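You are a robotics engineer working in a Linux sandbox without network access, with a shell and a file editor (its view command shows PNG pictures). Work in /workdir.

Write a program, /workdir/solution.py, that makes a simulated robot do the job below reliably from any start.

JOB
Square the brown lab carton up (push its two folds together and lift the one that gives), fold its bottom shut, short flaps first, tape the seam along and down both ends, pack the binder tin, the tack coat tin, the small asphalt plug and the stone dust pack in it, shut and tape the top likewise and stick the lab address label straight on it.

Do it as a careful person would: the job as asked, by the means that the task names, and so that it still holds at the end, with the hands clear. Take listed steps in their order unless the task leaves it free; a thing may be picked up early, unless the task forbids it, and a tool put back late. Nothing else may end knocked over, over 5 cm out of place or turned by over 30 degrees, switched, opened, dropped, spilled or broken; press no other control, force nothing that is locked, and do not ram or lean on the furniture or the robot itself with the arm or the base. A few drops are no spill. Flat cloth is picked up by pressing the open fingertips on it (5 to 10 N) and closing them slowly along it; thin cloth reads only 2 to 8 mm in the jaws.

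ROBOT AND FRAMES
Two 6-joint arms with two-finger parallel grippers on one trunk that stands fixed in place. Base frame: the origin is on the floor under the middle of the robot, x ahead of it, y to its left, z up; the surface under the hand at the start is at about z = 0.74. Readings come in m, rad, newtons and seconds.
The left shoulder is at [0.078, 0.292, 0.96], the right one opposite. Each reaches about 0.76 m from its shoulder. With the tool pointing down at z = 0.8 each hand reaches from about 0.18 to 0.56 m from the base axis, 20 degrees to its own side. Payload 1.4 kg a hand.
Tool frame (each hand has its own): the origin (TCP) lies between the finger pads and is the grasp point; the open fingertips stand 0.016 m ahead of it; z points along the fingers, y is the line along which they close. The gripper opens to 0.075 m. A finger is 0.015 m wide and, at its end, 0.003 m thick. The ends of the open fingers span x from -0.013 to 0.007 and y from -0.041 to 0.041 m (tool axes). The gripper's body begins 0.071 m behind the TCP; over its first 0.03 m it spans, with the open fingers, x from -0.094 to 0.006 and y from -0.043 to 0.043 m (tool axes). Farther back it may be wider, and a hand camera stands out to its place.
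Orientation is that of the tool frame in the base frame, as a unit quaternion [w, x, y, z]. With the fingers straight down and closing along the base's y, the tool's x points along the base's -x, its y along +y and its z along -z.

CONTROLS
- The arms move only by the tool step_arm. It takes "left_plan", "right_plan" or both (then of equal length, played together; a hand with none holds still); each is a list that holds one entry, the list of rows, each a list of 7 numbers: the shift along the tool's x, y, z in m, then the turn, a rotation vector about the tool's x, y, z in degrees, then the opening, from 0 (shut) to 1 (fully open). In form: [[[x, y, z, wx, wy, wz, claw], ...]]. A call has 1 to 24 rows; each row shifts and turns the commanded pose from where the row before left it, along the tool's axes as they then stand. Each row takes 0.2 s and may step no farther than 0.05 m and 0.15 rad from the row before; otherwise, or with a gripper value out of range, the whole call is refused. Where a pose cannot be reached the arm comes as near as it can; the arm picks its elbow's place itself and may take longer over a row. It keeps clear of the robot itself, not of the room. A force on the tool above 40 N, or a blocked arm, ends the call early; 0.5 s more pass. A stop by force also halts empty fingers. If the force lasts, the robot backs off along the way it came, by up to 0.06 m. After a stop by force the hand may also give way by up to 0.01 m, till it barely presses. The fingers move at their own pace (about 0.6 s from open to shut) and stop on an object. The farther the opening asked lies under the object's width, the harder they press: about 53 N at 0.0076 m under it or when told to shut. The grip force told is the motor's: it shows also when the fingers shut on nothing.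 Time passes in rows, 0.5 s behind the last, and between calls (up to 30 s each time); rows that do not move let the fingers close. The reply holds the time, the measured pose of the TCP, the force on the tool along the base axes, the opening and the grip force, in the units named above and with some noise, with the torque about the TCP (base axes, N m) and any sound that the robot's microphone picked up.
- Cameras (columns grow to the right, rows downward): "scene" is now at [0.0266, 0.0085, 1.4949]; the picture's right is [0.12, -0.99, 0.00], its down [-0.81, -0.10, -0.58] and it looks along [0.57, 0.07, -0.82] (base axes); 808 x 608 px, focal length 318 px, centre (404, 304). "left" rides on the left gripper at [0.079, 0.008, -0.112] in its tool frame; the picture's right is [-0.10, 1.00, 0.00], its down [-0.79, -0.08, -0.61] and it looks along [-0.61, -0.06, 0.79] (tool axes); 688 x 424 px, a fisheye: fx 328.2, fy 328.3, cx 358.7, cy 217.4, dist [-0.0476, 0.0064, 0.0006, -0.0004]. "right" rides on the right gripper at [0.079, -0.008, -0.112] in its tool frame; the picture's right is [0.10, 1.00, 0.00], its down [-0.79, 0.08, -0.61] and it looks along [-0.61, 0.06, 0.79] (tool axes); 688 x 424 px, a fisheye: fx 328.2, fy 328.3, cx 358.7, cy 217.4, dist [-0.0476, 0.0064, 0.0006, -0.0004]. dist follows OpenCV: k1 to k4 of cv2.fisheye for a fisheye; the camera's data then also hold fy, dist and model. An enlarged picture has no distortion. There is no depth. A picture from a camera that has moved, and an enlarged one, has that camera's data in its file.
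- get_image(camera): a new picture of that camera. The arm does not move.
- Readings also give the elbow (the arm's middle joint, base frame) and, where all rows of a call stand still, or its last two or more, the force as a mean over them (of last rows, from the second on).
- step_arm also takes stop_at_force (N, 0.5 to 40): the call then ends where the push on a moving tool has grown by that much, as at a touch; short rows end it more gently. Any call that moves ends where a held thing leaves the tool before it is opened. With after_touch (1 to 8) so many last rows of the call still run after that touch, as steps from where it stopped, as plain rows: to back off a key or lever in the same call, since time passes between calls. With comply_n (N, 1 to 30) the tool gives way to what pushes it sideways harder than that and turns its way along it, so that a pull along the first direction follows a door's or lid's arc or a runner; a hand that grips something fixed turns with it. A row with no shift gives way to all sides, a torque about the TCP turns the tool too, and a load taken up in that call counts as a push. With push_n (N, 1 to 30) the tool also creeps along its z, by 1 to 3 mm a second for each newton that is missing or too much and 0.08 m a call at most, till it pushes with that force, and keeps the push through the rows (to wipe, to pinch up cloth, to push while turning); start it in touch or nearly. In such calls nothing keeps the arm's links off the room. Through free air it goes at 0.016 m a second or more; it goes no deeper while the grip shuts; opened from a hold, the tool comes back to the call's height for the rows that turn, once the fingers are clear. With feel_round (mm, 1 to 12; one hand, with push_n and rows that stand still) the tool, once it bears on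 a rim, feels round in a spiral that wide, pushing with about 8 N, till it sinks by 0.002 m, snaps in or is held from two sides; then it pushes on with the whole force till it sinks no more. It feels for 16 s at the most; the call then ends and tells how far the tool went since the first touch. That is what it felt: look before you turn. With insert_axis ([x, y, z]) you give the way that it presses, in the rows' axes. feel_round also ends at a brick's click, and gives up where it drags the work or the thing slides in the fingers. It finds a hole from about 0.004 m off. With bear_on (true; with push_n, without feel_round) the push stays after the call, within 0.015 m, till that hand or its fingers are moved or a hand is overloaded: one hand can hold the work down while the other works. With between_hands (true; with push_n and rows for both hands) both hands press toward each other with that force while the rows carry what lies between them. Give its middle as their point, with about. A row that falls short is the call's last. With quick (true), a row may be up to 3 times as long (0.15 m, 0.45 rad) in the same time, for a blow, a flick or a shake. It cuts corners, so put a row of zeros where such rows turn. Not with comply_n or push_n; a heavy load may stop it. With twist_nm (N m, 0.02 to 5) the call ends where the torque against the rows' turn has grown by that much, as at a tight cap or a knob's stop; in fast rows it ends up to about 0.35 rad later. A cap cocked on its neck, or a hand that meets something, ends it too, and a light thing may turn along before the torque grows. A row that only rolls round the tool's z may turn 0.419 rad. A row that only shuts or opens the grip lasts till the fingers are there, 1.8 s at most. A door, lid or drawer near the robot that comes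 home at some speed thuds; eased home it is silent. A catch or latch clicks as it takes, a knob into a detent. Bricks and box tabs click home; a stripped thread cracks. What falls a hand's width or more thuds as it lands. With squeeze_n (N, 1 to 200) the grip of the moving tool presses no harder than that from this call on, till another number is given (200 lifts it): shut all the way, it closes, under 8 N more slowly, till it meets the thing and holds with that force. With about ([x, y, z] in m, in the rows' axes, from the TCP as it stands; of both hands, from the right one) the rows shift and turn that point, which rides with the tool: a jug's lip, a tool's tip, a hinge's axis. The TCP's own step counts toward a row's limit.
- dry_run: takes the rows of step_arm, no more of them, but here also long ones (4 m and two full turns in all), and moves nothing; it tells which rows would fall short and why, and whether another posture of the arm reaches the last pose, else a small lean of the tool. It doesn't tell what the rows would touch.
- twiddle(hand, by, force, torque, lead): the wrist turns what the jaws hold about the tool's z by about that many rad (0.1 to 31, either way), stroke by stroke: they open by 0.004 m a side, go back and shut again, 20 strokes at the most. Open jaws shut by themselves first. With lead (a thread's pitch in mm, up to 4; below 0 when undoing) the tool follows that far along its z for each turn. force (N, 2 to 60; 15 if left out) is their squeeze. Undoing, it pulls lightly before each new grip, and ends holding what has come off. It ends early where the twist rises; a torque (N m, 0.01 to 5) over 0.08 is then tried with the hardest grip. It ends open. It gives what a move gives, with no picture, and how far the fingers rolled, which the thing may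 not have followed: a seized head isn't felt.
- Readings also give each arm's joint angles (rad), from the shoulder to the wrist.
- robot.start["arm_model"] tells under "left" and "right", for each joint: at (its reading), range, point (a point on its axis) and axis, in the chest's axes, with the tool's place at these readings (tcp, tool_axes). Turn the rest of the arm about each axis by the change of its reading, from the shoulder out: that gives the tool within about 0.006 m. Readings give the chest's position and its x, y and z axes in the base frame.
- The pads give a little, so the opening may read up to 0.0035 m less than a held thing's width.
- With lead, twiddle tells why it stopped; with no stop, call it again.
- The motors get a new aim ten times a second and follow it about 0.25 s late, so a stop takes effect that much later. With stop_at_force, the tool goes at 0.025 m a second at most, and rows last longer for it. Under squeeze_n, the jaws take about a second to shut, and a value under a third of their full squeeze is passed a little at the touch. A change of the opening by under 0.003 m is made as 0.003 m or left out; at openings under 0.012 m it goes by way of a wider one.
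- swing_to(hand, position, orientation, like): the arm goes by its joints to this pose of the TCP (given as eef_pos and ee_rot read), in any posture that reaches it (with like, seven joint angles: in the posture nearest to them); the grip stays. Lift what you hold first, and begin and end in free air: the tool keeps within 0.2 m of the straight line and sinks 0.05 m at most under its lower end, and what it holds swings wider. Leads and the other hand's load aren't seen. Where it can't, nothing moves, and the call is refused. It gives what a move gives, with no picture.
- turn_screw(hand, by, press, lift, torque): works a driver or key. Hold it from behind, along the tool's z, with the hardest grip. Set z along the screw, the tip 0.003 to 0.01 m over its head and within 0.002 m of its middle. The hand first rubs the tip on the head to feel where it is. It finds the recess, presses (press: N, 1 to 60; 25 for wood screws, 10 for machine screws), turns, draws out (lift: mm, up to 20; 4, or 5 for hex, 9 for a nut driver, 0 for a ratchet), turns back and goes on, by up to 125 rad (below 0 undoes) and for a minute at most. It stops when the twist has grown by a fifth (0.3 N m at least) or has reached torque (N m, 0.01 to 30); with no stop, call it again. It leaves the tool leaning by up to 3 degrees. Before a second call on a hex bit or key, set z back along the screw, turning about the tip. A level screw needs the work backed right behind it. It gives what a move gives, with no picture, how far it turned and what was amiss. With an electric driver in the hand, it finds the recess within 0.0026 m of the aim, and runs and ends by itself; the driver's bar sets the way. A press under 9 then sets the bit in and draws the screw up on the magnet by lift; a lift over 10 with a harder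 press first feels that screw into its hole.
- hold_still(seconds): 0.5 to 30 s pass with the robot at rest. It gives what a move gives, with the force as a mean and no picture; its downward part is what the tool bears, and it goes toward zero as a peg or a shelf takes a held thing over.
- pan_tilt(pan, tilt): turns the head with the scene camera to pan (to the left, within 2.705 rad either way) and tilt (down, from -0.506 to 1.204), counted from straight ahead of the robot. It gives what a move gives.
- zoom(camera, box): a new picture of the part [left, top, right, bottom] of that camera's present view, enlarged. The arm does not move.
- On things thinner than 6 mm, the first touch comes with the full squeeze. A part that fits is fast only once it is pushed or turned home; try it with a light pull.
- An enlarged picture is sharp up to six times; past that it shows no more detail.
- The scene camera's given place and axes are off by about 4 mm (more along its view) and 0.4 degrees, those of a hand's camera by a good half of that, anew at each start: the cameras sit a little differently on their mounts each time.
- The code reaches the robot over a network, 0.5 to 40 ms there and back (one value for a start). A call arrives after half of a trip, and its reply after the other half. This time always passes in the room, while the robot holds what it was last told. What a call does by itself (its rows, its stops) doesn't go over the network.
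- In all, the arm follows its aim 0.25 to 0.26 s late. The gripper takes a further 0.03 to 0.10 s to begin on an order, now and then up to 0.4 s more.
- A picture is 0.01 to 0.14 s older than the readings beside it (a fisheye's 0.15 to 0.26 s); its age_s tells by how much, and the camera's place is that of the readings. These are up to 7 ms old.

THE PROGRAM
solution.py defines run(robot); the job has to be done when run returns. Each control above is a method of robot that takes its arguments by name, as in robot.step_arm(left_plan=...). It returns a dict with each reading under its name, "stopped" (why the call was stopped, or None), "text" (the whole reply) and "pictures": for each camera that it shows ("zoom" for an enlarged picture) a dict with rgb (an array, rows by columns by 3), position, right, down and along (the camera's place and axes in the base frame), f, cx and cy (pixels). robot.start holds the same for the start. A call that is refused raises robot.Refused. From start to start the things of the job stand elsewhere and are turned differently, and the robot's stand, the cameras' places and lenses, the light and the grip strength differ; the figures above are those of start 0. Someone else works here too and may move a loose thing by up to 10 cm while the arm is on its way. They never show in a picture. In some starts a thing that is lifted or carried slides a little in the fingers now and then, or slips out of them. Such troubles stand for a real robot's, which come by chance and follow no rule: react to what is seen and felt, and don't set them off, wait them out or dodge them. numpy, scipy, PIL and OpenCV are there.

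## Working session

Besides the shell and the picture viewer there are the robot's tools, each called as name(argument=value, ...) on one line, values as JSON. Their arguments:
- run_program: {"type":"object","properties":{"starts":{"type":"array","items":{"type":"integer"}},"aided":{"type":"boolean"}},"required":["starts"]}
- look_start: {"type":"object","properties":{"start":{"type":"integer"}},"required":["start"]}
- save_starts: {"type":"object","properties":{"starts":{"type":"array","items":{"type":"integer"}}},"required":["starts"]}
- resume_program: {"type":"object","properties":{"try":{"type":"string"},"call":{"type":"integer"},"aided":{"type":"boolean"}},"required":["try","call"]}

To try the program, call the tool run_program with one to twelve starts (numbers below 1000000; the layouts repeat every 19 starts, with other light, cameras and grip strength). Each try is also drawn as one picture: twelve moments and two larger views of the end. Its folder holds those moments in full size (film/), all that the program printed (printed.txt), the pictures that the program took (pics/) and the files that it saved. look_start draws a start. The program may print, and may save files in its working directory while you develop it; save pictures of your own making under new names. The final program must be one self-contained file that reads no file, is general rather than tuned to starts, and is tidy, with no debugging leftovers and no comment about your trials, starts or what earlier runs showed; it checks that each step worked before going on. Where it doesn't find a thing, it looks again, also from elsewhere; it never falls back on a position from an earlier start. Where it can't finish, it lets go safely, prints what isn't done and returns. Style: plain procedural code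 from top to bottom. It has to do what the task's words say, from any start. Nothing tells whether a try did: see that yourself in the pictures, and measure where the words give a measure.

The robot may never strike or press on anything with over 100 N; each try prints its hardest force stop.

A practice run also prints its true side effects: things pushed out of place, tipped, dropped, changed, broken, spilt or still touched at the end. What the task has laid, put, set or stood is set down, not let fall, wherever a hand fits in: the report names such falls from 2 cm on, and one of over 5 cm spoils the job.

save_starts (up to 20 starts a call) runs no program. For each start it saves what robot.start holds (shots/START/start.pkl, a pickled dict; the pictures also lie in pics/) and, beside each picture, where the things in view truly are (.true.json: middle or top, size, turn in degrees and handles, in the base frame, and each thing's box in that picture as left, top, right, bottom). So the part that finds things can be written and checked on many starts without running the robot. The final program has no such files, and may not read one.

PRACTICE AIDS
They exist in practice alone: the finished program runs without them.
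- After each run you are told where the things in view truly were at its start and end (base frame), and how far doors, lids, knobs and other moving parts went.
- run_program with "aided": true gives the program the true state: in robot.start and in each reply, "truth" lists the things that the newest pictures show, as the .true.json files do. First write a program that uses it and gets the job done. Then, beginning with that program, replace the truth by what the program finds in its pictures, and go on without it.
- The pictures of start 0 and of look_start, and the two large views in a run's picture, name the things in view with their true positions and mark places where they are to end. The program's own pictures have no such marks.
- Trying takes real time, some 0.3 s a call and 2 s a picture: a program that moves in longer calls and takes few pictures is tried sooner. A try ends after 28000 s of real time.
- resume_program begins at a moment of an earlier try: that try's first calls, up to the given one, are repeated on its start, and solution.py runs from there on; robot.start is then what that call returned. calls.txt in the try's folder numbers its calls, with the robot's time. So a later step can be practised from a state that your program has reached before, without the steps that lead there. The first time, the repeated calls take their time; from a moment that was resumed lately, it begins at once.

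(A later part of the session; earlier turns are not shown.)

```bash
cd /workdir; cat src/24_room.py src/26_motion.py
```

```text
# ---------------------------------------------------------------- room for the arms

BODY = [part((-0.055, 0, 0.43), np.eye(3), (0.2, 0.45, 0.43)), part((0, 0, 0.8), np.eye(3), (0.055, 0.055, 0.8), True),
        *(part(level(base(hand), 0.8), np.eye(3), (0.06, 0.06, 0.16), True) for hand in SIDE)]
HAND_CLOUDS = {}


def obstacles(ignore=(), **supposed):
    """All solid parts, stacked for gaps(); things can be left out, or supposed to be elsewhere."""
    held = [load.name for load in S.held.values() if load]
    things = {**{name: thing for name, thing in S.things.items() if name not in held}, **supposed}
    parts = BODY + [a for name, thing in things.items() if name not in ignore for a in shape(name, thing)]
    if "table" not in ignore:
        parts = parts + [part((0.7, 0, TABLE - 0.3), np.eye(3), (0.6, 1.0, 0.3))]
    return stacked(parts)


def arm_cloud(hand, pose, opening=None):
    """Balls that cover the hand, its load and the forearm: centres and radii. Also the joints' places."""
    opening = round(S.claw[hand] if opening is None else opening, 3)
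    if opening not in HAND_CLOUDS:
        HAND_CLOUDS[opening] = np.vstack(hand_blocks(opening))
    points = HAND_CLOUDS[opening]
    if S.held[hand]:
        points = np.vstack([points, S.held[hand].skin])
    joints = chain(hand, inverse(hand, pose))[1]
    links = np.vstack([np.linspace(joints[2], joints[3], 8), np.linspace(joints[3], joints[4], 3)[1:]])
    return np.vstack([pose[0] + points @ pose[1].T, links]), np.r_[np.zeros(len(points)), np.full(10, 0.036)], joints


def room(hand, pose, world, opening=None):
    """How far the arm stays from the obstacles and from itself; below zero also out of its reach."""
    free = 0.4 * freedom(hand, pose)
    if free < 0:
        return free
    points, radii, joints = arm_cloud(hand, pose, opening)
    bone = unit(joints[2] - joints[1])
    near = points[:-10] - joints[1]
    own = np.linalg.norm(near - np.clip(near @ bone, 0, UPPER)[:, None] * bone, axis=1).min() - 0.035
    return min(free, own, (gaps(world, points) - radii).min())


def between_arms(poses, openings=None):
    (a, ra, _), (b, rb, _) = (arm_cloud(hand, poses[hand], openings and openings[hand]) for hand in SIDE)
    reach, nearest = cKDTree(b).query(a)
    back, origin = cKDTree(a).query(b[-10:])
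    return min((reach - ra - rb[nearest]).min(), (back - ra[origin] - rb[-10:]).min()) - 0.02


def roomiest(options, measure, enough=0.012):
    """The first option whose measures are all large enough, or else the one whose least is largest."""
    best, most = None, -np.inf
    for option in options:
        least = np.inf
        for value in measure(option):
            least = min(least, value)
            if least <= most:
                break
        if least >= enough:
            return option, least
        if least > most:
            best, most = option, least
    return best, most


def rows_between(a, b, step, turn):
    angle = np.arccos(np.clip((np.trace(a[1].T @ b[1]) - 1) / 2, -1, 1))
    return max(1, int(np.ceil(max(np.linalg.norm(b[0] - a[0]) / step, angle / turn) - 1e-6)))


def joint_path(hand, a, b):
    start, end = inverse(hand, a), inverse(hand, b)
    probe = [forward(hand, start + (end - start) * s) for s in np.linspace(0, 1, 5)]
    count = 4 * max(rows_between(*pair, 0.004, 0.013) for pair in zip(probe, probe[1:])) // 10 + 1
    return [forward(hand, start + (end - start) * (k + 1) / count) for k in range(count - 1)] + [b]


def route(hand, start, goal, other=None):
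    """A path that keeps clear of everything, and of the other arm if its pose is given; else None."""
    world = obstacles()

    def clearance(pose):
        free = room(hand, pose, world)
        return free if other is None or free < 0 else min(free, between_arms({hand: pose, OTHER[hand]: other}))

    ends = [(end[0], clearance(end) - 0.004) for end in (start, goal)]

    def leg(a, b):
        path = joint_path(hand, a, b)
        for pose in path[len(path) // 2::-4] + path[len(path) // 2::4] + path:
            if clearance(pose) < min(0.02, *(free + 0.2 * np.linalg.norm(pose[0] - p) for p, free in ends)):
                return None
        return path

    def exits(end):
        shifts = (0.06 * Z, -0.07 * end[1][:, 2], 0.14 * Z, 0.08 * (Z + SIDE[hand] * Y), 0.1 * SIDE[hand] * Y)
        return [end] + [moved(end, shift) for shift in shifts if leg(end, moved(end, shift))]

    if direct := leg(start, goal):
        return direct
    outs, ins = exits(start), exits(goal)
    for a, b in sorted(product(range(len(outs)), range(len(ins))), key=sum)[1:]:
        if middle := leg(outs[a], ins[b]):
            return (joint_path(hand, start, outs[a]) if a else []) + middle + (joint_path(hand, ins[b], goal) if b else [])
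    chance, centre = np.random.default_rng(0), (inverse(hand, start) + inverse(hand, goal)) / 2
    for k in range(400):
        via = forward(hand, np.clip(centre + chance.normal(size=6) * (0.25 + k / 400), LOW + 0.15, HIGH - 0.15))
        if clearance(via) > 0.03:
            first = next((joint_path(hand, start, a) + path for a in outs if (path := leg(a, via))), None)
            last = first and next((path + joint_path(hand, b, goal) for b in ins if (path := leg(via, b))), None)
            if last:
                return first + last
    return None


# ---------------------------------------------------------------- driving the arms

PARK = {hand: (np.array([0.2, 0.52 * side, 1.05]), tool(55 * side, 10)) for hand, side in SIDE.items()}


def ask(control, **arguments):
    reply = getattr(S.robot, control)(**arguments)
    if "left_eef_pos" in reply:
        S.reply = reply
    S.heard += " ".join(line for line in reply["text"].split("\n") if line.startswith("heard"))
    return reply


def wait(seconds):
    for _ in range(int(np.ceil(seconds / 30))):
        ask("hold_still", seconds=seconds / np.ceil(seconds / 30))


def read_pose(reply, hand):
    return np.array(reply[hand + "_eef_pos"]), Rotation.from_quat(np.roll(reply[hand + "_ee_rot"], -1)).as_matrix()


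def burden(hand, q):
    """The torques that the load in a hand puts on the joints."""
    if not S.held[hand]:
        return np.zeros(6)
    p, R = forward(hand, q)
    return -S.held[hand].weight * levers(hand, q, p + R @ S.held[hand].centre)[:, 2]


def pose(hand):
    """Where the tool truly is."""
    q = inverse(hand, read_pose(S.reply, hand))
    return true_pose(hand, q + burden(hand, q) * GIVE, S.error[hand])


def tip(hand):
    return tip_of(pose(hand))


def width(hand):
    return S.reply[hand + "_grip_width"]


def command(hand, aim):
    q = motor_angles(hand, aim)
    return forward(hand, np.clip(q - burden(hand, q) * (1 / STIFFNESS + GIVE), LOW + 0.01, HIGH - 0.01))


def take_stock():
    """After a stop the robot holds the pose that it has got to."""
    for hand in SIDE:
        S.sent[hand], S.aim[hand] = read_pose(S.reply, hand), pose(hand)
        S.unsure.add(hand)


def play(paths, **options):
    """Send a pose per row for each hand. Only a stop that the options ask for is no trouble."""
    rows = {hand: [] for hand in paths}
    for k in range(max(map(len, paths.values()))):
        aims = {hand: path[min(k, len(path) - 1)] for hand, path in paths.items()}
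        goals = {hand: command(hand, aim) for hand, aim in aims.items()}
        count = max(rows_between(S.sent[hand], goal, 0.049, 0.148) for hand, goal in goals.items())
        for hand, goal in goals.items():
            (p, R), whole = S.sent[hand], S.sent[hand]
            for q, Q in (between(whole, goal, (i + 1) / count) for i in range(count)):
                rows[hand].append([*(R.T @ (q - p)).tolist(), *np.degrees(rotvec(R.T @ Q)).tolist(), S.claw[hand] / OPEN])
                p, R = q, Q
            S.sent[hand], S.aim[hand] = goal, aims[hand]
    for k in range(0, max(map(len, rows.values())), 24):
        reply = ask("step_arm", **{hand + "_plan": [plan[k:k + 24]] for hand, plan in rows.items()}, **options)
        short = [line for line in reply["text"].split("\n") if "out of reach" in line or "would meet" in line]
        if reply["stopped"] or short:
            take_stock()
            if "stop_at_force" in options and not short:
                return True
            raise Trouble(f"the move was stopped: {reply['stopped'] or short[0]}")
    return False


def move(ways, step=0.01, turn=0.08, **options):
    """Both hands in step, in straight lines through their lists of poses."""
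    paths, last = {hand: [] for hand in ways}, dict(S.aim)
    for poses in zip(*ways.values()):
        count = max(rows_between(last[hand], goal, step, turn) for hand, goal in zip(ways, poses))
        for hand, goal in zip(ways, poses):
            paths[hand] += [between(last[hand], goal, (k + 1) / count) for k in range(count)]
            last[hand] = goal
    return play(paths, **options)


def shift(hand, by, step=0.01, **options):
    return move({hand: [moved(S.aim[hand], by)]}, step, **options)


def grip(hand, opening, **options):
    S.claw[hand] = opening
    play({hand: [S.aim[hand]] * 4}, **options)


def settle(goals, tolerance=0.0012):
    """Nudge the aims until the soft arms have truly got to these poses."""
    for _ in range(4):
        misses = {hand: (goal[0] - pose(hand)[0], goal[1] @ pose(hand)[1].T) for hand, goal in goals.items()}
        nudges = {hand: [(S.aim[hand][0] + way, turn @ S.aim[hand][1])] for hand, (way, turn) in misses.items()
                  if np.abs(way).max() > tolerance}
        if not nudges:
            return
        if max(np.linalg.norm(way) for way, _ in misses.values()) > 0.03:
            raise Trouble("a hand is held up")
        move(nudges, 0.02)


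def touch_down(hand, depth):
    """Lower a hand until it bears on something; gives where the fingertips are then."""
    if not shift(hand, -depth * Z, 0.002, stop_at_force=10):
        raise Trouble("nothing was felt under the hand")
    return tip(hand)


def travel(goals, opening=None):
    """Through free air to a pose for one or both hands, together if they can't meet."""
    for hand in S.unsure & set(goals):
        if room(hand, S.aim[hand], obstacles()) > 0.015:
            p, R = S.sent[hand] = command(hand, S.aim[hand])
            ask("swing_to", hand=hand, position=p.tolist(), orientation=np.roll(Rotation.from_matrix(R).as_quat(), 1).tolist())
            S.unsure.discard(hand)
    for hand in goals:
        if opening is not None and not S.held[hand]:
            S.claw[hand] = opening
    if len(goals) == 2:
        paths = {hand: route(hand, S.aim[hand], goal) for hand, goal in goals.items()}
        if all(paths.values()):
            least = min(0.02, between_arms(S.aim) - 0.005, between_arms(goals) - 0.005)
            if all(between_arms({hand: path[min(k, len(path) - 1)] for hand, path in paths.items()}) > least
                   for k in range(max(map(len, paths.values())))):
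                return play(paths)
    for order in (list(goals), list(goals)[::-1])[:len(goals)]:
        places, paths = dict(S.aim), {}
        for hand in order:
            paths[hand], places[hand] = route(hand, places[hand], goals[hand], places[OTHER[hand]]), goals[hand]
        if all(paths.values()):
            return [play({hand: paths[hand]}) for hand in order]
    raise Trouble("no free way was found for the arm")


def park(*hands):
    away = {hand: PARK[hand] for hand in hands or SIDE if np.linalg.norm(S.aim[hand][0] - PARK[hand][0]) > 0.005}
    if away:
        travel(away)
```

```bash
cd /workdir; cat src/30_pictures.py src/40_finding.py
```

```text
# ---------------------------------------------------------------- pictures

def project(picture, points):
    x, y, z = np.moveaxis((points - picture.position) @ picture.R, -1, 0)
    if picture.dist is None:
        scale = 1 / np.maximum(z, 1e-3)
    else:
        radius = np.hypot(x, y) + 1e-12
        angle = np.arctan2(radius, z)
        scale = angle * np.polyval([*picture.dist[::-1], 1], angle ** 2) / radius
    return np.stack([x * scale, y * scale], -1) * picture.f + picture.middle


def rays(picture, pixels):
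    """Lines of sight of a picture without distortion."""
    flat = (np.asarray(pixels, float) - picture.middle) / picture.f
    return np.concatenate([flat, np.ones_like(flat[..., :1])], -1) @ picture.R.T


def meet(picture, sight, point, normal):
    """Where lines of sight meet a plane."""
    return picture.position + sight * ((point - picture.position) @ normal / (sight @ normal))[..., None]


def sample(picture, image, points):
    pixels = project(picture, points).astype(np.float32)
    return cv2.remap(image, pixels[..., 0], pixels[..., 1], cv2.INTER_LINEAR)


def developed(reply, key, camera):
    """A picture of a reply, with the camera's place as the robot tells it."""
    data = reply["pictures"][key]
    R = Rotation.from_matrix(np.column_stack([data["right"], data["down"], data["along"]])).as_matrix()
    picture = SimpleNamespace(camera=camera, rgb=np.asarray(data["rgb"]), f=data["f"], dist=data.get("dist"),
                              middle=np.array([data["cx"], data["cy"]]) - 0.5, told=(np.array(data["position"]), R))
    if camera != "scene":
        p, held = read_pose(S.reply, camera)
        picture.q = inverse(camera, (p, held))
        picture.mount = held.T @ (picture.told[0] - p), held.T @ R
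    return corrected(picture, S.error)


def corrected(picture, errors):
    """The picture with its camera where it truly was."""
    error = errors[picture.camera]
    if picture.camera == "scene":
        return changed(picture, position=picture.told[0] + error[:3], R=turned(error[3:]) @ picture.told[1])
    p, R = true_pose(picture.camera, picture.q, error)
    return changed(picture, position=p + R @ (picture.mount[0] + error[9:12]),
                   R=R @ turned(error[12:]) @ picture.mount[1])


def photo(camera):
    return developed(ask("get_image", camera=camera), camera, camera)


def close_up(point, radius):
    """An enlarged picture of the scene camera round a point."""
    wide = S.overview
    height, width = wide.rgb.shape[:2]
    half = np.clip(radius * wide.f / ((point - wide.position) @ wide.R[:, 2]), height / 12, height / 2 - 1)
    half = np.array([half * width / height, half])
    middle = np.clip(project(wide, point), half, [width, height] - half)
    return developed(ask("zoom", camera="scene", box=[float(a) for a in (*(middle - half), *(middle + half))]),
                     "zoom", "scene")


def aimed(picture, point, radius, size=420):
    """The part of a picture round a point, as seen by a camera without distortion that looks straight at it."""
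    along = unit(point - picture.position)
    view = changed(picture, R=axes(unit(cross(picture.R[:, 1], along)), along), dist=None,
                   f=size / 2 * max(np.linalg.norm(point - picture.position) / radius, 0.7),
                   middle=np.full(2, size / 2 - 0.5))
    points = view.position + rays(view, np.moveaxis(np.indices((size, size))[::-1], 0, -1))
    view.rgb = sample(picture, picture.rgb, points)
    view.grey = table_colour(picture)
    return view


def table_colour(picture):
    """The colour of the bare table in this picture, against which all other colours are judged."""
    grid = np.stack(np.meshgrid(np.arange(0.28, 0.75, 0.005), np.arange(-0.6, 0.6, 0.005), [TABLE]), -1)[:, :, 0]
    pixels = sample(picture, picture.rgb, grid).reshape(-1, 3).astype(float)
    pixels = pixels[(pixels.min(1) > 0.72 * pixels.max(1)) & (pixels.mean(1) > 85) & (pixels.mean(1) < 200)]
    if len(pixels) > 150:
        S.grey[picture.camera] = np.median(pixels, 0)
    return S.grey[picture.camera]


def ramp(values, low, high):
    return np.clip((values - low) / (high - low), 0, 1)


def likeness(rgb, grey, colour):
    """For each pixel, from 0 to 1, how well it fits a named colour."""
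    logs = np.log(cv2.GaussianBlur(rgb.astype(np.float32), (0, 0), 1.0) + 4) - np.log(np.float32(grey) + 4)
    red, yellow, light = logs[..., 0] - logs[..., 1], logs[..., 1] - logs[..., 2], logs.mean(-1)
    warm, plain = red + yellow, ramp(np.abs(red) + np.abs(yellow), 0.4, 0.2)
    if colour == "card":
        return ramp(warm, 0.1, 0.4) * ramp(yellow - 0.4 * red, -0.05, 0.05) * ramp(light, -2.2, -1.8)
    if colour == "bare card":
        return ramp(warm, 0.1, 0.4) * ramp(warm, 0.9, 0.7) * ramp(light, -1.6, -1.2)
    if colour == "gun":
        return ramp(warm, 0.4, 0.8)
    if colour == "red":
        return ramp(red - yellow, 0.15, 0.5)
    if colour == "orange":
        return ramp(yellow, 0.4, 0.55) * ramp(red, 0.25, 0.35)
    if colour == "blue":
        return ramp(-warm, 0.2, 0.6) * ramp(-yellow, 0.05, 0.2)
    if colour == "green":
        return ramp(yellow - red, 0.15, 0.55) * ramp(-red, 0.05, 0.25)
    if colour == "dark":
        return ramp(light, -0.3, -0.6) * ramp(np.abs(warm), 0.7, 0.4)
    if colour == "white":
        return ramp(light, 0.05, 0.25) * plain
    return ramp(light, -0.5, -0.3) * ramp(np.abs(red) + np.abs(yellow), 0.16, 0.1)


def outline(picture, clouds):
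    """The mask of the pixels that convex clouds of points cover."""
    mask = np.zeros(picture.rgb.shape[:2], np.uint8)
    for cloud in clouds:
        if picture.dist is None:
            cloud = cloud[(cloud - picture.position) @ picture.R[:, 2] > 0.01]
        if len(cloud) > 2:
            pixels = np.clip(project(picture, cloud), -4000, 4000) * 16
            cv2.fillConvexPoly(mask, cv2.convexHull(pixels.astype(np.int32)), 1, shift=4)
    return mask


def hidden(picture, names=()):
    """The mask of the pixels that the robot, the named things or the picture's border take up."""
    clouds = [np.array([[x, y, 0.86] for x in np.linspace(-0.1, 0.152, 8) for y in np.linspace(-0.4, 0.4, 9)])]
    for hand in SIDE:
        p, R = pose(hand)
        blocks = hand_blocks(width(hand))
        own = picture.camera == hand
        clouds += [p + block @ R.T for block in (blocks[:3] if own else blocks)]
        if not own:
            joints = chain(hand, inverse(hand, (p, R)))[1]
            clouds += [np.vstack([joints[k] + 0.04 * BOX_CORNERS, joints[k + 1] + 0.035 * BOX_CORNERS]) for k in (1, 2, 3)]
    clouds += [corners(a) for name in names if name in S.things for a in shape(name, S.things[name])]
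    mask = outline(picture, clouds) | (picture.rgb.max(-1) == 0)
    return cv2.dilate(mask, np.ones((7, 7), np.uint8))


def match(views, colour, parts_for, start, steps, ignore=()):
    """Fit the outline of a shape to the pixels of a colour. Gives the shape's numbers, the share of
    its visible outline that has the colour, and the share of it that is visible."""
    seen = [1 - hidden(view, ignore) for view in views]
    gains = [(2 * likeness(view.rgb, view.grey, colour) - 1) * mask for view, mask in zip(views, seen)]

    def masks(numbers):
        clouds = [corners(a) for a in parts_for(numbers)]
        return [outline(view, clouds) for view in views]

    def score(numbers):
        return sum(cv2.sumElems(cv2.copyTo(gain, mask))[0] for gain, mask in zip(gains, masks(numbers)))

    best, steps = np.array(start, float), np.diag(steps)
    steps = steps[steps.any(1)]
    top = score(best)
    for scale in (1, 0.5, 0.25, 0.12, 0.06, 0.03):
        for _ in range(12):
            before = top
            for step in np.vstack([steps, -steps]) * scale:
                value = score(best + step)
                if value > top:
                    best, top = best + step, value
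            if top == before:
                break
    final = masks(best)
    visible = sum(int((mask & free).sum()) for mask, free in zip(final, seen))
    return best, 0.5 + 0.5 * top / max(visible, 1), visible / max(sum(int(mask.sum()) for mask in final), 1)


# ---------------------------------------------------------------- finding the things

# colour, height and radius to look at, and how much of the outline must have the colour
LOOKS = {"gun": ("gun", GUN_Z, 0.22, 0.75), "label": ("white", LABEL_Z, 0.11, 0.5),
         "binder tin": ("red", 0.758, 0.08, 0.55), "tack coat tin": ("blue", 0.758, 0.08, 0.55),
         "small asphalt plug": ("dark", 0.759, 0.08, 0.65), PACK: ("green", 0.757, 0.09, 0.4)}
MAP_STEP = 0.003


def table_map(picture, colour, z, ignore=()):
    """A colour's likeness seen from straight above, and the place of each cell."""
    grid = np.stack(np.meshgrid(np.arange(0.08, 1.1, MAP_STEP), np.arange(-0.9, 0.9, MAP_STEP), [z]), -1)[:, :, 0]
    image = likeness(picture.rgb, table_colour(picture), colour) * (1 - hidden(picture, ignore))
    return sample(picture, image, grid), grid


def blob(picture, colour, z, radius, ignore=()):
    """The place on the table where a colour best fills a disc and not the ring round it."""
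    values, grid = table_map(picture, colour, z, ignore)
    front, back, right, left = S.table
    on_table = (grid[..., 0] > front) & (grid[..., 0] < back - 0.03) & (grid[..., 1] > right + 0.03) & (grid[..., 1] < left - 0.03)
    reach = int(1.6 * radius / MAP_STEP)
    distance = np.hypot(*(np.indices((2 * reach + 1,) * 2) - reach)) * MAP_STEP
    disc, ring = distance < radius, (distance > 1.25 * radius) & (distance < 1.6 * radius)
    response = cv2.filter2D(values, -1, np.float32(disc / disc.sum() - ring / ring.sum())) * on_table
    return grid[np.unravel_index(response.argmax(), response.shape)]


def find_table(picture):
    """Front, back, right and left edge. The robot's plate may hide the front one."""
    values, grid = table_map(picture, "table", TABLE)
    xs, ys = grid[0, :, 0], grid[:, 0, 1]
    depth, span = int(0.7 / MAP_STEP), int(1.4 / MAP_STEP)
    across = np.convolve(values[:, (xs > 0.35) & (xs < 0.75)].mean(1) - 0.3, np.ones(span), "valid")
    right = ys[across.argmax()]
    profile = values[(ys > right + 0.03) & (ys < right + 1.37)].mean(0)
    drop = np.convolve(profile, np.r_[-np.ones(6), np.ones(6)], "same")
    back = xs[depth:][drop[depth:-6].argmax()]
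    return np.array([back - 0.7, back, right, right + 1.4])


def find_poster(picture):
    """The instruction sheet that leans at the back of the table."""
    view = aimed(picture, np.array([S.table[0] + 0.53, S.table[2:].mean(), TABLE + 0.12]), 0.42, 600)
    white = likeness(view.rgb, view.grey, "white") * (1 - hidden(view))
    shapes = cv2.findContours(np.uint8(white > 0.5), cv2.RETR_EXTERNAL, cv2.CHAIN_APPROX_SIMPLE)[0]
    inner = [cv2.convexHull(a) for a in shapes if a.min() > 0]
    if not inner:
        raise Trouble("the instruction sheet is not in view")
    view.rgb[:] = view.grey
    cv2.fillConvexPoly(view.rgb, max(inner, key=cv2.contourArea), (1.4 * view.grey).clip(0, 255).tolist())

    def sheet(n):
        return SimpleNamespace(at=n[:2], yaw=n[2], lean=POSTER_LEAN)

    numbers, share, _ = match([view], "white", lambda n: shape("poster", sheet(n)),
                              [S.table[0] + 0.46, S.table[2:].mean(), 0], [0.03, 0.03, 3])
    if share < 0.85:
        raise Trouble("the instruction sheet is not in view")
    return sheet(numbers)


def refine(name, picture, guess):
    """A small thing's place from one picture, near a guess; None if it isn't seen there."""
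    colour, z, radius, need = LOOKS[name]
    view = aimed(picture, level(guess.at, z), radius, 300)
    others = [other for other in S.things if other != name and other != "poster" and (name, other) != ("label", "feeder")]
    turns = [0] if name not in (PACK, "label") else [0, 45, 90, 135] if name == PACK else [-30, 0, 30]
    turning = 8 if name in (PACK, "label", "gun") else 0

    def parts_for(n):
        return shape(name, SimpleNamespace(at=n[:2], yaw=n[2]))[:2]

    fits = [match([view], colour, parts_for, [*guess.at[:2], guess.yaw + turn], [0.012, 0.012, turning], others)
            for turn in turns]
    numbers, share, visible = max(fits, key=lambda fit: fit[1])
    if share > need and visible > 0.55:
        return SimpleNamespace(at=numbers[:2], yaw=numbers[2])
    return None


def search(name, picture):
    """A first guess of a small thing's place from a picture of the whole table."""
    colour, z, _, _ = LOOKS[name]
    others = [other for other in S.things if other != name and (name, other) != ("label", "feeder")]
    if name == "label":
        return SimpleNamespace(at=blob(picture, colour, z, 0.048, others), yaw=0.0)
    if name != "gun":
        return SimpleNamespace(at=blob(picture, colour, z, 0.035 if name == PACK else 0.028, others), yaw=0.0)
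    hub = blob(picture, "gun", GUN_Z, 0.054, others)
    red = likeness(picture.rgb, table_colour(picture), "red")
    yaws = np.arange(-180, 180, 2.0)
    handle = np.linspace([-0.15, -0.018, 0], [-0.04, -0.018, 0], 12) - GUN_HUB
    yaw = yaws[sample(picture, red, np.array([hub + handle @ rot(Z, a).T for a in yaws])).mean(1).argmax()]
    return SimpleNamespace(at=hub - rot(Z, yaw) @ GUN_HUB, yaw=yaw)


def note(name, thing):
    if name == "label":
        thing.yaw = (thing.yaw + 90) % 180 - 90
        S.things["feeder"] = changed(thing, at=thing.at + 0.026 * toward(thing.yaw)[:2])
    S.things[name] = thing
    return thing


def seen_from_head(name, guess):
    _, z, radius, _ = LOOKS[name]
    return refine(name, close_up(level(guess.at, z), radius), guess)


def fit_carton(pictures, guess, fold=False):
    """The carton's place, and its fold angle if asked, near a guess; with how well it fits."""
    views = [aimed(picture, carton_centre(guess), 0.34) for picture in pictures]

    def carton(n):
        return changed(guess, at=n[:2], yaw=n[2], fold=n[3])

    numbers, share, visible = match(views, "card", lambda n: shape("carton", carton(n)),
                                    [*guess.at[:2], guess.yaw, guess.fold], [0.016, 0.016, 5, 6 * fold], ["gun"])
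    return carton(numbers), share if visible > 0.35 else 0.0


def find_flat_carton(picture):
    values, grid = table_map(picture, "bare card", TABLE + 0.012, ["poster", "gun"])
    solid = cv2.morphologyEx(np.uint8(values > 0.5), cv2.MORPH_OPEN, np.ones((7, 7), np.uint8))
    count, labels, stats, _ = cv2.connectedComponentsWithStats(cv2.dilate(solid, np.ones((5, 5), np.uint8)))
    if count < 2:
        raise Trouble("the flat carton is not in view")
    points = grid[labels == 1 + stats[1:, cv2.CC_STAT_AREA].argmax()]
    way = np.linalg.eigh(np.cov(points[:, :2].T))[1][:, 1]
    guess = SimpleNamespace(at=points.mean(0)[:2], yaw=heading(way) % 180 - 180, stance="lying", fold=2.0,
                            upper=(0, 0, 0, 0), lower=(0, 0, 0, 0))
    carton, share = fit_carton([close_up(carton_centre(guess), 0.3)], guess)
    if share < 0.85:
        raise Trouble("the flat carton is not in view")
    return carton


def look_round():
    """Find the table and all that is on it. A thing that the head doesn't see is left for later."""
    park()
    S.overview, S.things = photo("scene"), {name: S.things[name] for name in S.things if name == "poster"}
    S.table = find_table(S.overview)
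    S.things.setdefault("poster", find_poster(S.overview))
    for name in ("gun", "carton", "label", *ITEMS):
        thing = find_flat_carton(S.overview) if name == "carton" else seen_from_head(name, search(name, S.overview))
        if thing:
            note(name, thing)
```

```bash
cd /workdir; cat src/50_calibrate.py src/90_run.py dev/harness.py dev/build.sh; cat dev/mock2.py dev/mock_stubs.py
```

```text
# ---------------------------------------------------------------- calibration

# how far off the scene camera, an arm with its camera, and the sheet's first fit may be
SCENE_SPREAD = np.array([0.005] * 3 + [0.007] * 3)
ARM_SPREAD = np.array([0.015, 0.015, 0.015, 0.06, 0.03, 0.06, 0.015, 0.008, 0.005] + [0.002] * 3 + [0.004] * 3)
SHEET_SPREAD = np.array([0.03, 0.03, 3.0, 0.3])
PRINT_STEP = 0.001


def brightness(picture):
    return picture.rgb.astype(np.float32).mean(-1)


def sheet_edges(picture, sheet):
    """Lines of sight, in the camera's axes, to the sheet's edges; each with the edge's axis and side."""
    light, offsets = brightness(picture), np.arange(-40, 41) * 0.0005
    sights, sides = [], []
    for axis, sense in product((1, 2), (-1, 1)):
        out, along = sense * sheet.R[:, axis], sheet.half[3 - axis] * sheet.R[:, 3 - axis]
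        rim = sheet.centre + sheet.half[axis] * out + np.linspace(-0.9, 0.9, 12)[:, None] * along
        for point, profile in zip(rim, sample(picture, light, rim[:, None] + offsets[:, None] * out)):
            step = np.convolve(profile, np.r_[-np.ones(8), 0, np.ones(8)], "valid")
            k = step.argmax()
            if 0 < k < len(step) - 1 and profile.min() > 0:
                a, b, c = step[k - 1:k + 2]
                edge = point + (offsets[k + 8] + 0.0005 * (a - c) / (2 * (a + c - 2 * b) - 1e-9)) * out
                sights.append(picture.R.T @ (edge - picture.position))
                sides.append((axis, sense))
    return np.array(sights), np.array(sides)


def print_marks(picture, sheet, margin):
    """Features of the print, found in a square view of the sheet: their places on it and their looks."""
    across, up = (np.arange(-h - margin, h + margin, PRINT_STEP) for h in sheet.half[1:])
    flat = sample(picture, brightness(picture), sheet.centre + up[:, None, None] * sheet.R[:, 2] + across[:, None] * sheet.R[:, 1])
    keys, looks = cv2.SIFT_create(contrastThreshold=0.02).detectAndCompute(np.uint8(cv2.GaussianBlur(flat, (0, 0), 0.8)), None)
    return np.reshape([key.pt for key in keys], (-1, 2)) * PRINT_STEP + [across[0], up[0]], looks


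def sightings(picture, sheet, known):
    """Which known features a hand's picture shows, and at which pixels."""
    places, looks = print_marks(picture, sheet, 0.06)
    matches = cv2.BFMatcher(crossCheck=True).match(known[1], looks) if len(places) else []
    pairs = np.array([(a.queryIdx, a.trainIdx) for a in matches if apart(known[0][a.queryIdx], places[a.trainIdx]) < 0.08])
    if len(pairs) >= 20:
        fitting = cv2.findHomography(known[0][pairs[:, 0]], places[pairs[:, 1]], cv2.RANSAC, 0.0015)[1]
        pairs = pairs[fitting.ravel() > 0]
    if len(pairs) < 20:
        return None
    return pairs[:, 0], project(picture, sheet.centre + places[pairs[:, 1]] @ sheet.R[:, 1:].T)


def softened(misses):
    """Misses, a row each, with those far above 1 weighed down."""
    return (misses / (1 + (misses ** 2).sum(1, keepdims=True)) ** 0.35).ravel()


def solve_errors(reference, pictures):
    """The errors of the scene camera and of both arms that make all pictures agree on the instruction
    sheet, and the sheet's place. Also gives the cameras of the pictures that then fit."""
    spread = np.r_[SCENE_SPREAD, ARM_SPREAD, ARM_SPREAD, SHEET_SPREAD]
    poster = S.things["poster"]
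    sheet = shape("poster", poster)[0]
    edges, sides = sheet_edges(reference, sheet)
    known = print_marks(reference, sheet, -0.003)
    sights = (sheet.centre + known[0] @ sheet.R[:, 1:].T - reference.position) @ reference.R
    seen = [(picture, *found) for picture in pictures if (found := sightings(picture, sheet, known))]

    def unpack(numbers):
        n = numbers * spread
        return ({"scene": n[:6], "left": n[6:21], "right": n[21:36]},
                changed(poster, at=poster.at + n[36:38], yaw=poster.yaw + n[38], lean=POSTER_LEAN + n[39]))

    def misses(numbers):
        errors, fitted = unpack(numbers)
        head, plane = corrected(reference, errors), shape("poster", fitted)[0]
        points, rim = (meet(head, ways @ head.R.T, plane.centre, plane.R[:, 0]) for ways in (sights, edges))
        beyond = ((rim - plane.centre) @ plane.R)[np.arange(len(rim)), sides[:, 0]] * sides[:, 1] - plane.half[sides[:, 0]]
        return beyond, [project(corrected(picture, errors), points[found]) - pixels for picture, found, pixels in seen]

    def residuals(numbers, slack):
        beyond, images = misses(numbers)
        return np.concatenate([numbers, softened(beyond[:, None] / (0.0005 * slack)),
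                               *(softened(miss / (3 * slack)) * 9 / len(miss) ** 0.5 for miss in images)])

    numbers = np.zeros(len(spread))
    for slack in (8, 1):
        numbers = least_squares(residuals, numbers, args=(slack,), max_nfev=15).x
    return (*unpack(numbers), [picture.camera for (picture, _, _), miss in zip(seen, misses(numbers)[1])
                               if np.median(np.hypot(*miss.T)) < 4])


def viewpoints(hand, target, facing, near, far):
    """Poses with plenty of room from which a hand's camera sees a point from about a direction."""
    lens, sight = np.array([0.079, 0.008 * SIDE[hand], -0.112]), unit([-0.45, -0.05 * SIDE[hand], 0.89])
    chance, world = np.random.default_rng(0), obstacles()
    for _ in range(1500):
        away = unit(facing + 0.6 * chance.normal(size=3))
        R = axes(unit(cross(away, chance.normal(size=3))), -away) @ axes(unit(cross(sight, Y)), sight).T
        pose = target + chance.uniform(near, far) * away - R @ lens, R
        if away @ facing > 0.6 and room(hand, pose, world) > 0.045:
            yield pose


def varied(hand, poses, count):
    """Some of the poses, as unlike each other as can be, ordered for short ways."""
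    angles = np.array([inverse(hand, pose) for pose in poses])
    unlike = np.linalg.norm(angles[:, None] - angles, axis=-1)
    chosen = [int(angles[:, 5].argmin())]
    while len(chosen) < count:
        chosen.append(int(unlike[chosen].min(0).argmax()))
    order = chosen[:1]
    for _ in chosen[1:]:
        order.append(min((k for k in chosen if k not in order), key=lambda k: unlike[order[-1], k], default=order[-1]))
    return [poses[k] for k in order]


def calibrate():
    """The hands truly lie some degrees off their readings. Both look at the instruction sheet from
    many postures, and the errors are fitted that bring them in line with the scene camera."""
    sheet = shape("poster", S.things["poster"])[0]
    reference, pictures, stops = close_up(sheet.centre, 0.205), [], {}
    for hand, side in SIDE.items():
        poses = [pose for pose in viewpoints(hand, sheet.centre, unit(0.5 * side * Y - sheet.R[:, 0]), 0.25, 0.45)
                 if (arm_cloud(hand, pose)[0][:, 1] * side).min() > 0.04]
        stops[hand] = varied(hand, poses, 10)
    for left, right in zip(*stops.values()):
        travel({"left": left, "right": right})
        wait(0.5)
        pictures += [photo(hand) for hand in SIDE]
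    park()
    errors, poster, fitting = solve_errors(reference, pictures)
    if min(fitting.count(hand) for hand in SIDE) < 6:
        raise Trouble("the hands' cameras did not see the instruction sheet well enough")
    S.error, S.things["poster"], S.overview = errors, poster, corrected(S.overview, errors)
    for hand in SIDE:
        S.aim[hand] = true_pose(hand, inverse(hand, S.sent[hand]), errors[hand])


# ---------------------------------------------------------------- the job

def begin(robot):
    vars(S).clear()
    S.robot, S.reply, S.heard, S.things = robot, robot.start, "", {}
    S.error = {"scene": np.zeros(6), "left": np.zeros(15), "right": np.zeros(15)}
    S.grey = {camera: np.full(3, 140.0) for camera in S.error}
    S.held, S.claw, S.sent, S.aim, S.unsure = dict.fromkeys(SIDE), dict.fromkeys(SIDE, OPEN), {}, {}, set()
    take_stock()
    ask("pan_tilt", pan=0.0, tilt=1.05)


def run(robot):
    begin(robot)
    look_round()
    calibrate()
    look_round()
import pickle as _pickle, time as _time, os as _os
np.set_printoptions(precision=4,suppress=True,linewidth=220)
import builtins as _b
def print(*a,**k):
    with open('log.txt','a') as f: _b.print(*a,**k,file=f)
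_solve=solve_errors
def solve_errors(reference,pictures):
    _pickle.dump((reference,pictures,S.things,S.overview,S.table,_TRUTH),open('calib.pkl','wb'))
    t=_time.process_time(); r=_solve(reference,pictures); print('solved',_time.process_time()-t,r[1],len(r[2]))
    print(r[0]['scene']*1000,*[(np.degrees(r[0][h][:6]).round(2),(r[0][h][6:]*1000).round(1)) for h in SIDE],sep='\n')
    return r
_TRUTH={}; _ask=ask
def ask(control,**kw):
    r=_ask(control,**kw)
    for t in r.get('truth') or []: _TRUTH[t['name']]=t
    return r
_look=look_round
def look_round():
    _look(); print('t',S.reply['time'],'cpu',_time.process_time())
    for n,th in S.things.items():
        t=_TRUTH.get({'gun':'red tape gun','label':'lab address label'}.get(n,n))
        if t: print(' ',n,((th.at-t['centre'][:2])*1000).round(1),end='')
    print()
_run=run
def run(robot):
    _run(robot); print(S.table); V=[]
    for h,n in(('left','binder tin'),('right','tack coat tin')):
        P=[p for p in viewpoints(h,level(S.things[n].at,0.77),unit([-0.6,0.2*SIDE[h],1]),0.2,0.32)]
        for p in varied(h,P,4):
            travel({h:p}); wait(0.5); pic=photo(h); V.append(pic); r=refine(n,pic,S.things[n])
            print(h,None if r is None else ((r.at-_TRUTH[n]['centre'][:2])*1000).round(1),'track',((pose(h)[0]-p[0])*1000).round(1))
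        park()
    _pickle.dump((V,_TRUTH,S.things),open('val.pkl','wb'))
#!/bin/bash
# build.sh        -> self-contained solution.py
# build.sh dev X  -> the same with dev/harness.py appended (X = python lines to add)
cd /workdir; cat src/[0-9]*.py > solution.py
if [ "$1" = dev ]; then { echo; echo "$2"; cat dev/harness.py; } >> solution.py; fi
python3 -m py_compile solution.py && wc -l solution.py
"""kinematic mock of the real program: python3 dev/mock2.py 0 1 2 ... ; perception is replaced by the truth"""
import sys,glob,pickle,time,traceback,collections,numpy as np
sys.path.insert(0,'/workdir/dev')
from layouts import truth
np.set_printoptions(precision=3,suppress=True,linewidth=200)
for f in sorted(glob.glob('/workdir/src/[0-9]*.py')): exec(compile(open(f).read(),f,'exec'))
NAMES={'gun':'red tape gun','label':'lab address label'}
class Mock:
    class Refused(Exception): pass
    def __init__(s,n):
        s.start=pickle.load(open(f'/workdir/shots/{n}/start.pkl','rb')); s.T=truth(n)
        f=f'/workdir/runs/070_start{n}/b.pkl'
        if n in(4,8,13,17): s.T.update({t['name']:t for t in pickle.load(open(f,'rb'))['truth']})
        if n==15: s.T['red tape gun']=dict(centre=[0.37,-0.275,0.769],yaw=10)
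        s.r={k:v for k,v in s.start.items() if k not in('pictures','truth')}; s.P={h:read_pose(s.r,h) for h in SIDE}; s.low={}; s.calls=0; s.pics=0
    def reply(s,dt=0.0,**k):
        s.r['time']+=dt; s.calls+=1
        for h in SIDE: s.r[h+'_eef_pos']=list(s.P[h][0]); s.r[h+'_ee_rot']=list(np.roll(Rotation.from_matrix(s.P[h][1]).as_quat(),1))
        return {**s.r,'text':'','stopped':None,**k}
    def mark(s,what,value):
        names=[f.name for f in traceback.extract_stack() if '/src/' in f.filename and f.name not in('run','attempt','play','ask','move','shift','travel','<listcomp>','park','settle','grip')]
        key=('/'.join(names[-2:]),what)
        s.low[key]=min(s.low.get(key,1),value)
    def step_arm(s,**kw):
        pl={h:kw[h+'_plan'][0] for h in SIDE if h+'_plan' in kw}; n=len(next(iter(pl.values())))
        assert all(len(r)==n for r in pl.values()) and 1<=n<=24
        for i in range(n):
            for h,rows in pl.items():
                r=np.array(rows[i]); assert np.linalg.norm(r[:3])<=0.05 and np.linalg.norm(np.radians(r[3:6]))<=0.15 and 0<=r[6]<=1
                p,R=s.P[h]; s.P[h]=(p+R@r[:3],R@turned(np.radians(r[3:6]))); s.r[h+'_grip_width']=max(0.075*r[6],s.between(h))
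                if CHECK and (i%2 or i==n-1):
                    s.mark(h+' limit',0.4*freedom(h,s.P[h])+0.004); pts,rad,_=arm_cloud(h,s.P[h])
                    s.mark(h+' body',(gaps(stacked(BODY),pts)-rad).min())
                    for name,th in S.things.items():
                        if name!='carton' and name not in [l.name for l in S.held.values() if l]: s.mark(h+' '+name,(gaps(stacked(shape(name,th)),pts)-rad).min())
            if CHECK and (i%2 or i==n-1): s.mark('arms',between_arms(s.P))
        return s.reply(0.2*n+0.5,stopped='touch' if 'stop_at_force' in kw else None)
    def between(s,h): return 0.0
    def hold_still(s,seconds): return s.reply(seconds)
    def pan_tilt(s,pan,tilt): return s.reply(1)
    def swing_to(s,hand,position,orientation):
        s.P[hand]=(np.array(position),Rotation.from_quat(np.roll(orientation,-1)).as_matrix()); return s.reply(1)
def photo(camera): S.robot.pics+=1
def close_up(*a): S.robot.pics+=1
def corrected(p,e): return p
def solve_errors(ref,pics): return S.error,S.things['poster'],['left','right']*10
def look_round():
    park(); T=S.robot.T; t=T['brown lab carton inside']; a=t['yaw']; at=(np.array(t['top'])+0.0445*toward(a+90)+0.085*toward(a))[:2]
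    front,mid=TABLES[S.robot.n]; S.table=np.array([front,front+0.7,mid-0.7,mid+0.7]); S.overview=None
    S.things={'poster':SimpleNamespace(at=np.array([front+0.46,mid]),yaw=0.0,lean=30.0),'carton':SimpleNamespace(at=at,yaw=a,stance='lying',fold=2.0,upper=(0,0,0,0),lower=(0,0,0,0))}
    for n in('gun','label',*ITEMS):
        t=T[NAMES.get(n,n)]; note(n,SimpleNamespace(at=np.array(t['centre'][:2]),yaw=t['yaw']+90*(n=='label')))
TABLES=pickle.load(open('/workdir/dev/tables.pkl','rb'))
exec(open('/workdir/dev/mock_stubs.py').read())
CHECK='-q' not in sys.argv
if __name__=='__main__':
  for n in [int(a) for a in sys.argv[1:] if a.isdigit()] or range(19):
    M=Mock(n); M.n=n; t0=time.process_time()
    try: run(M)
    except Exception: print(''.join(traceback.format_exc().splitlines(True)[-7:]))
    print(f"== {n}: t={M.r['time']:.0f} calls={M.calls} pics={M.pics} cpu={time.process_time()-t0:.1f}",'; '.join(f'{a} {b} {v*1000:.0f}' for (a,b),v in M.low.items() if v<0.003))
```

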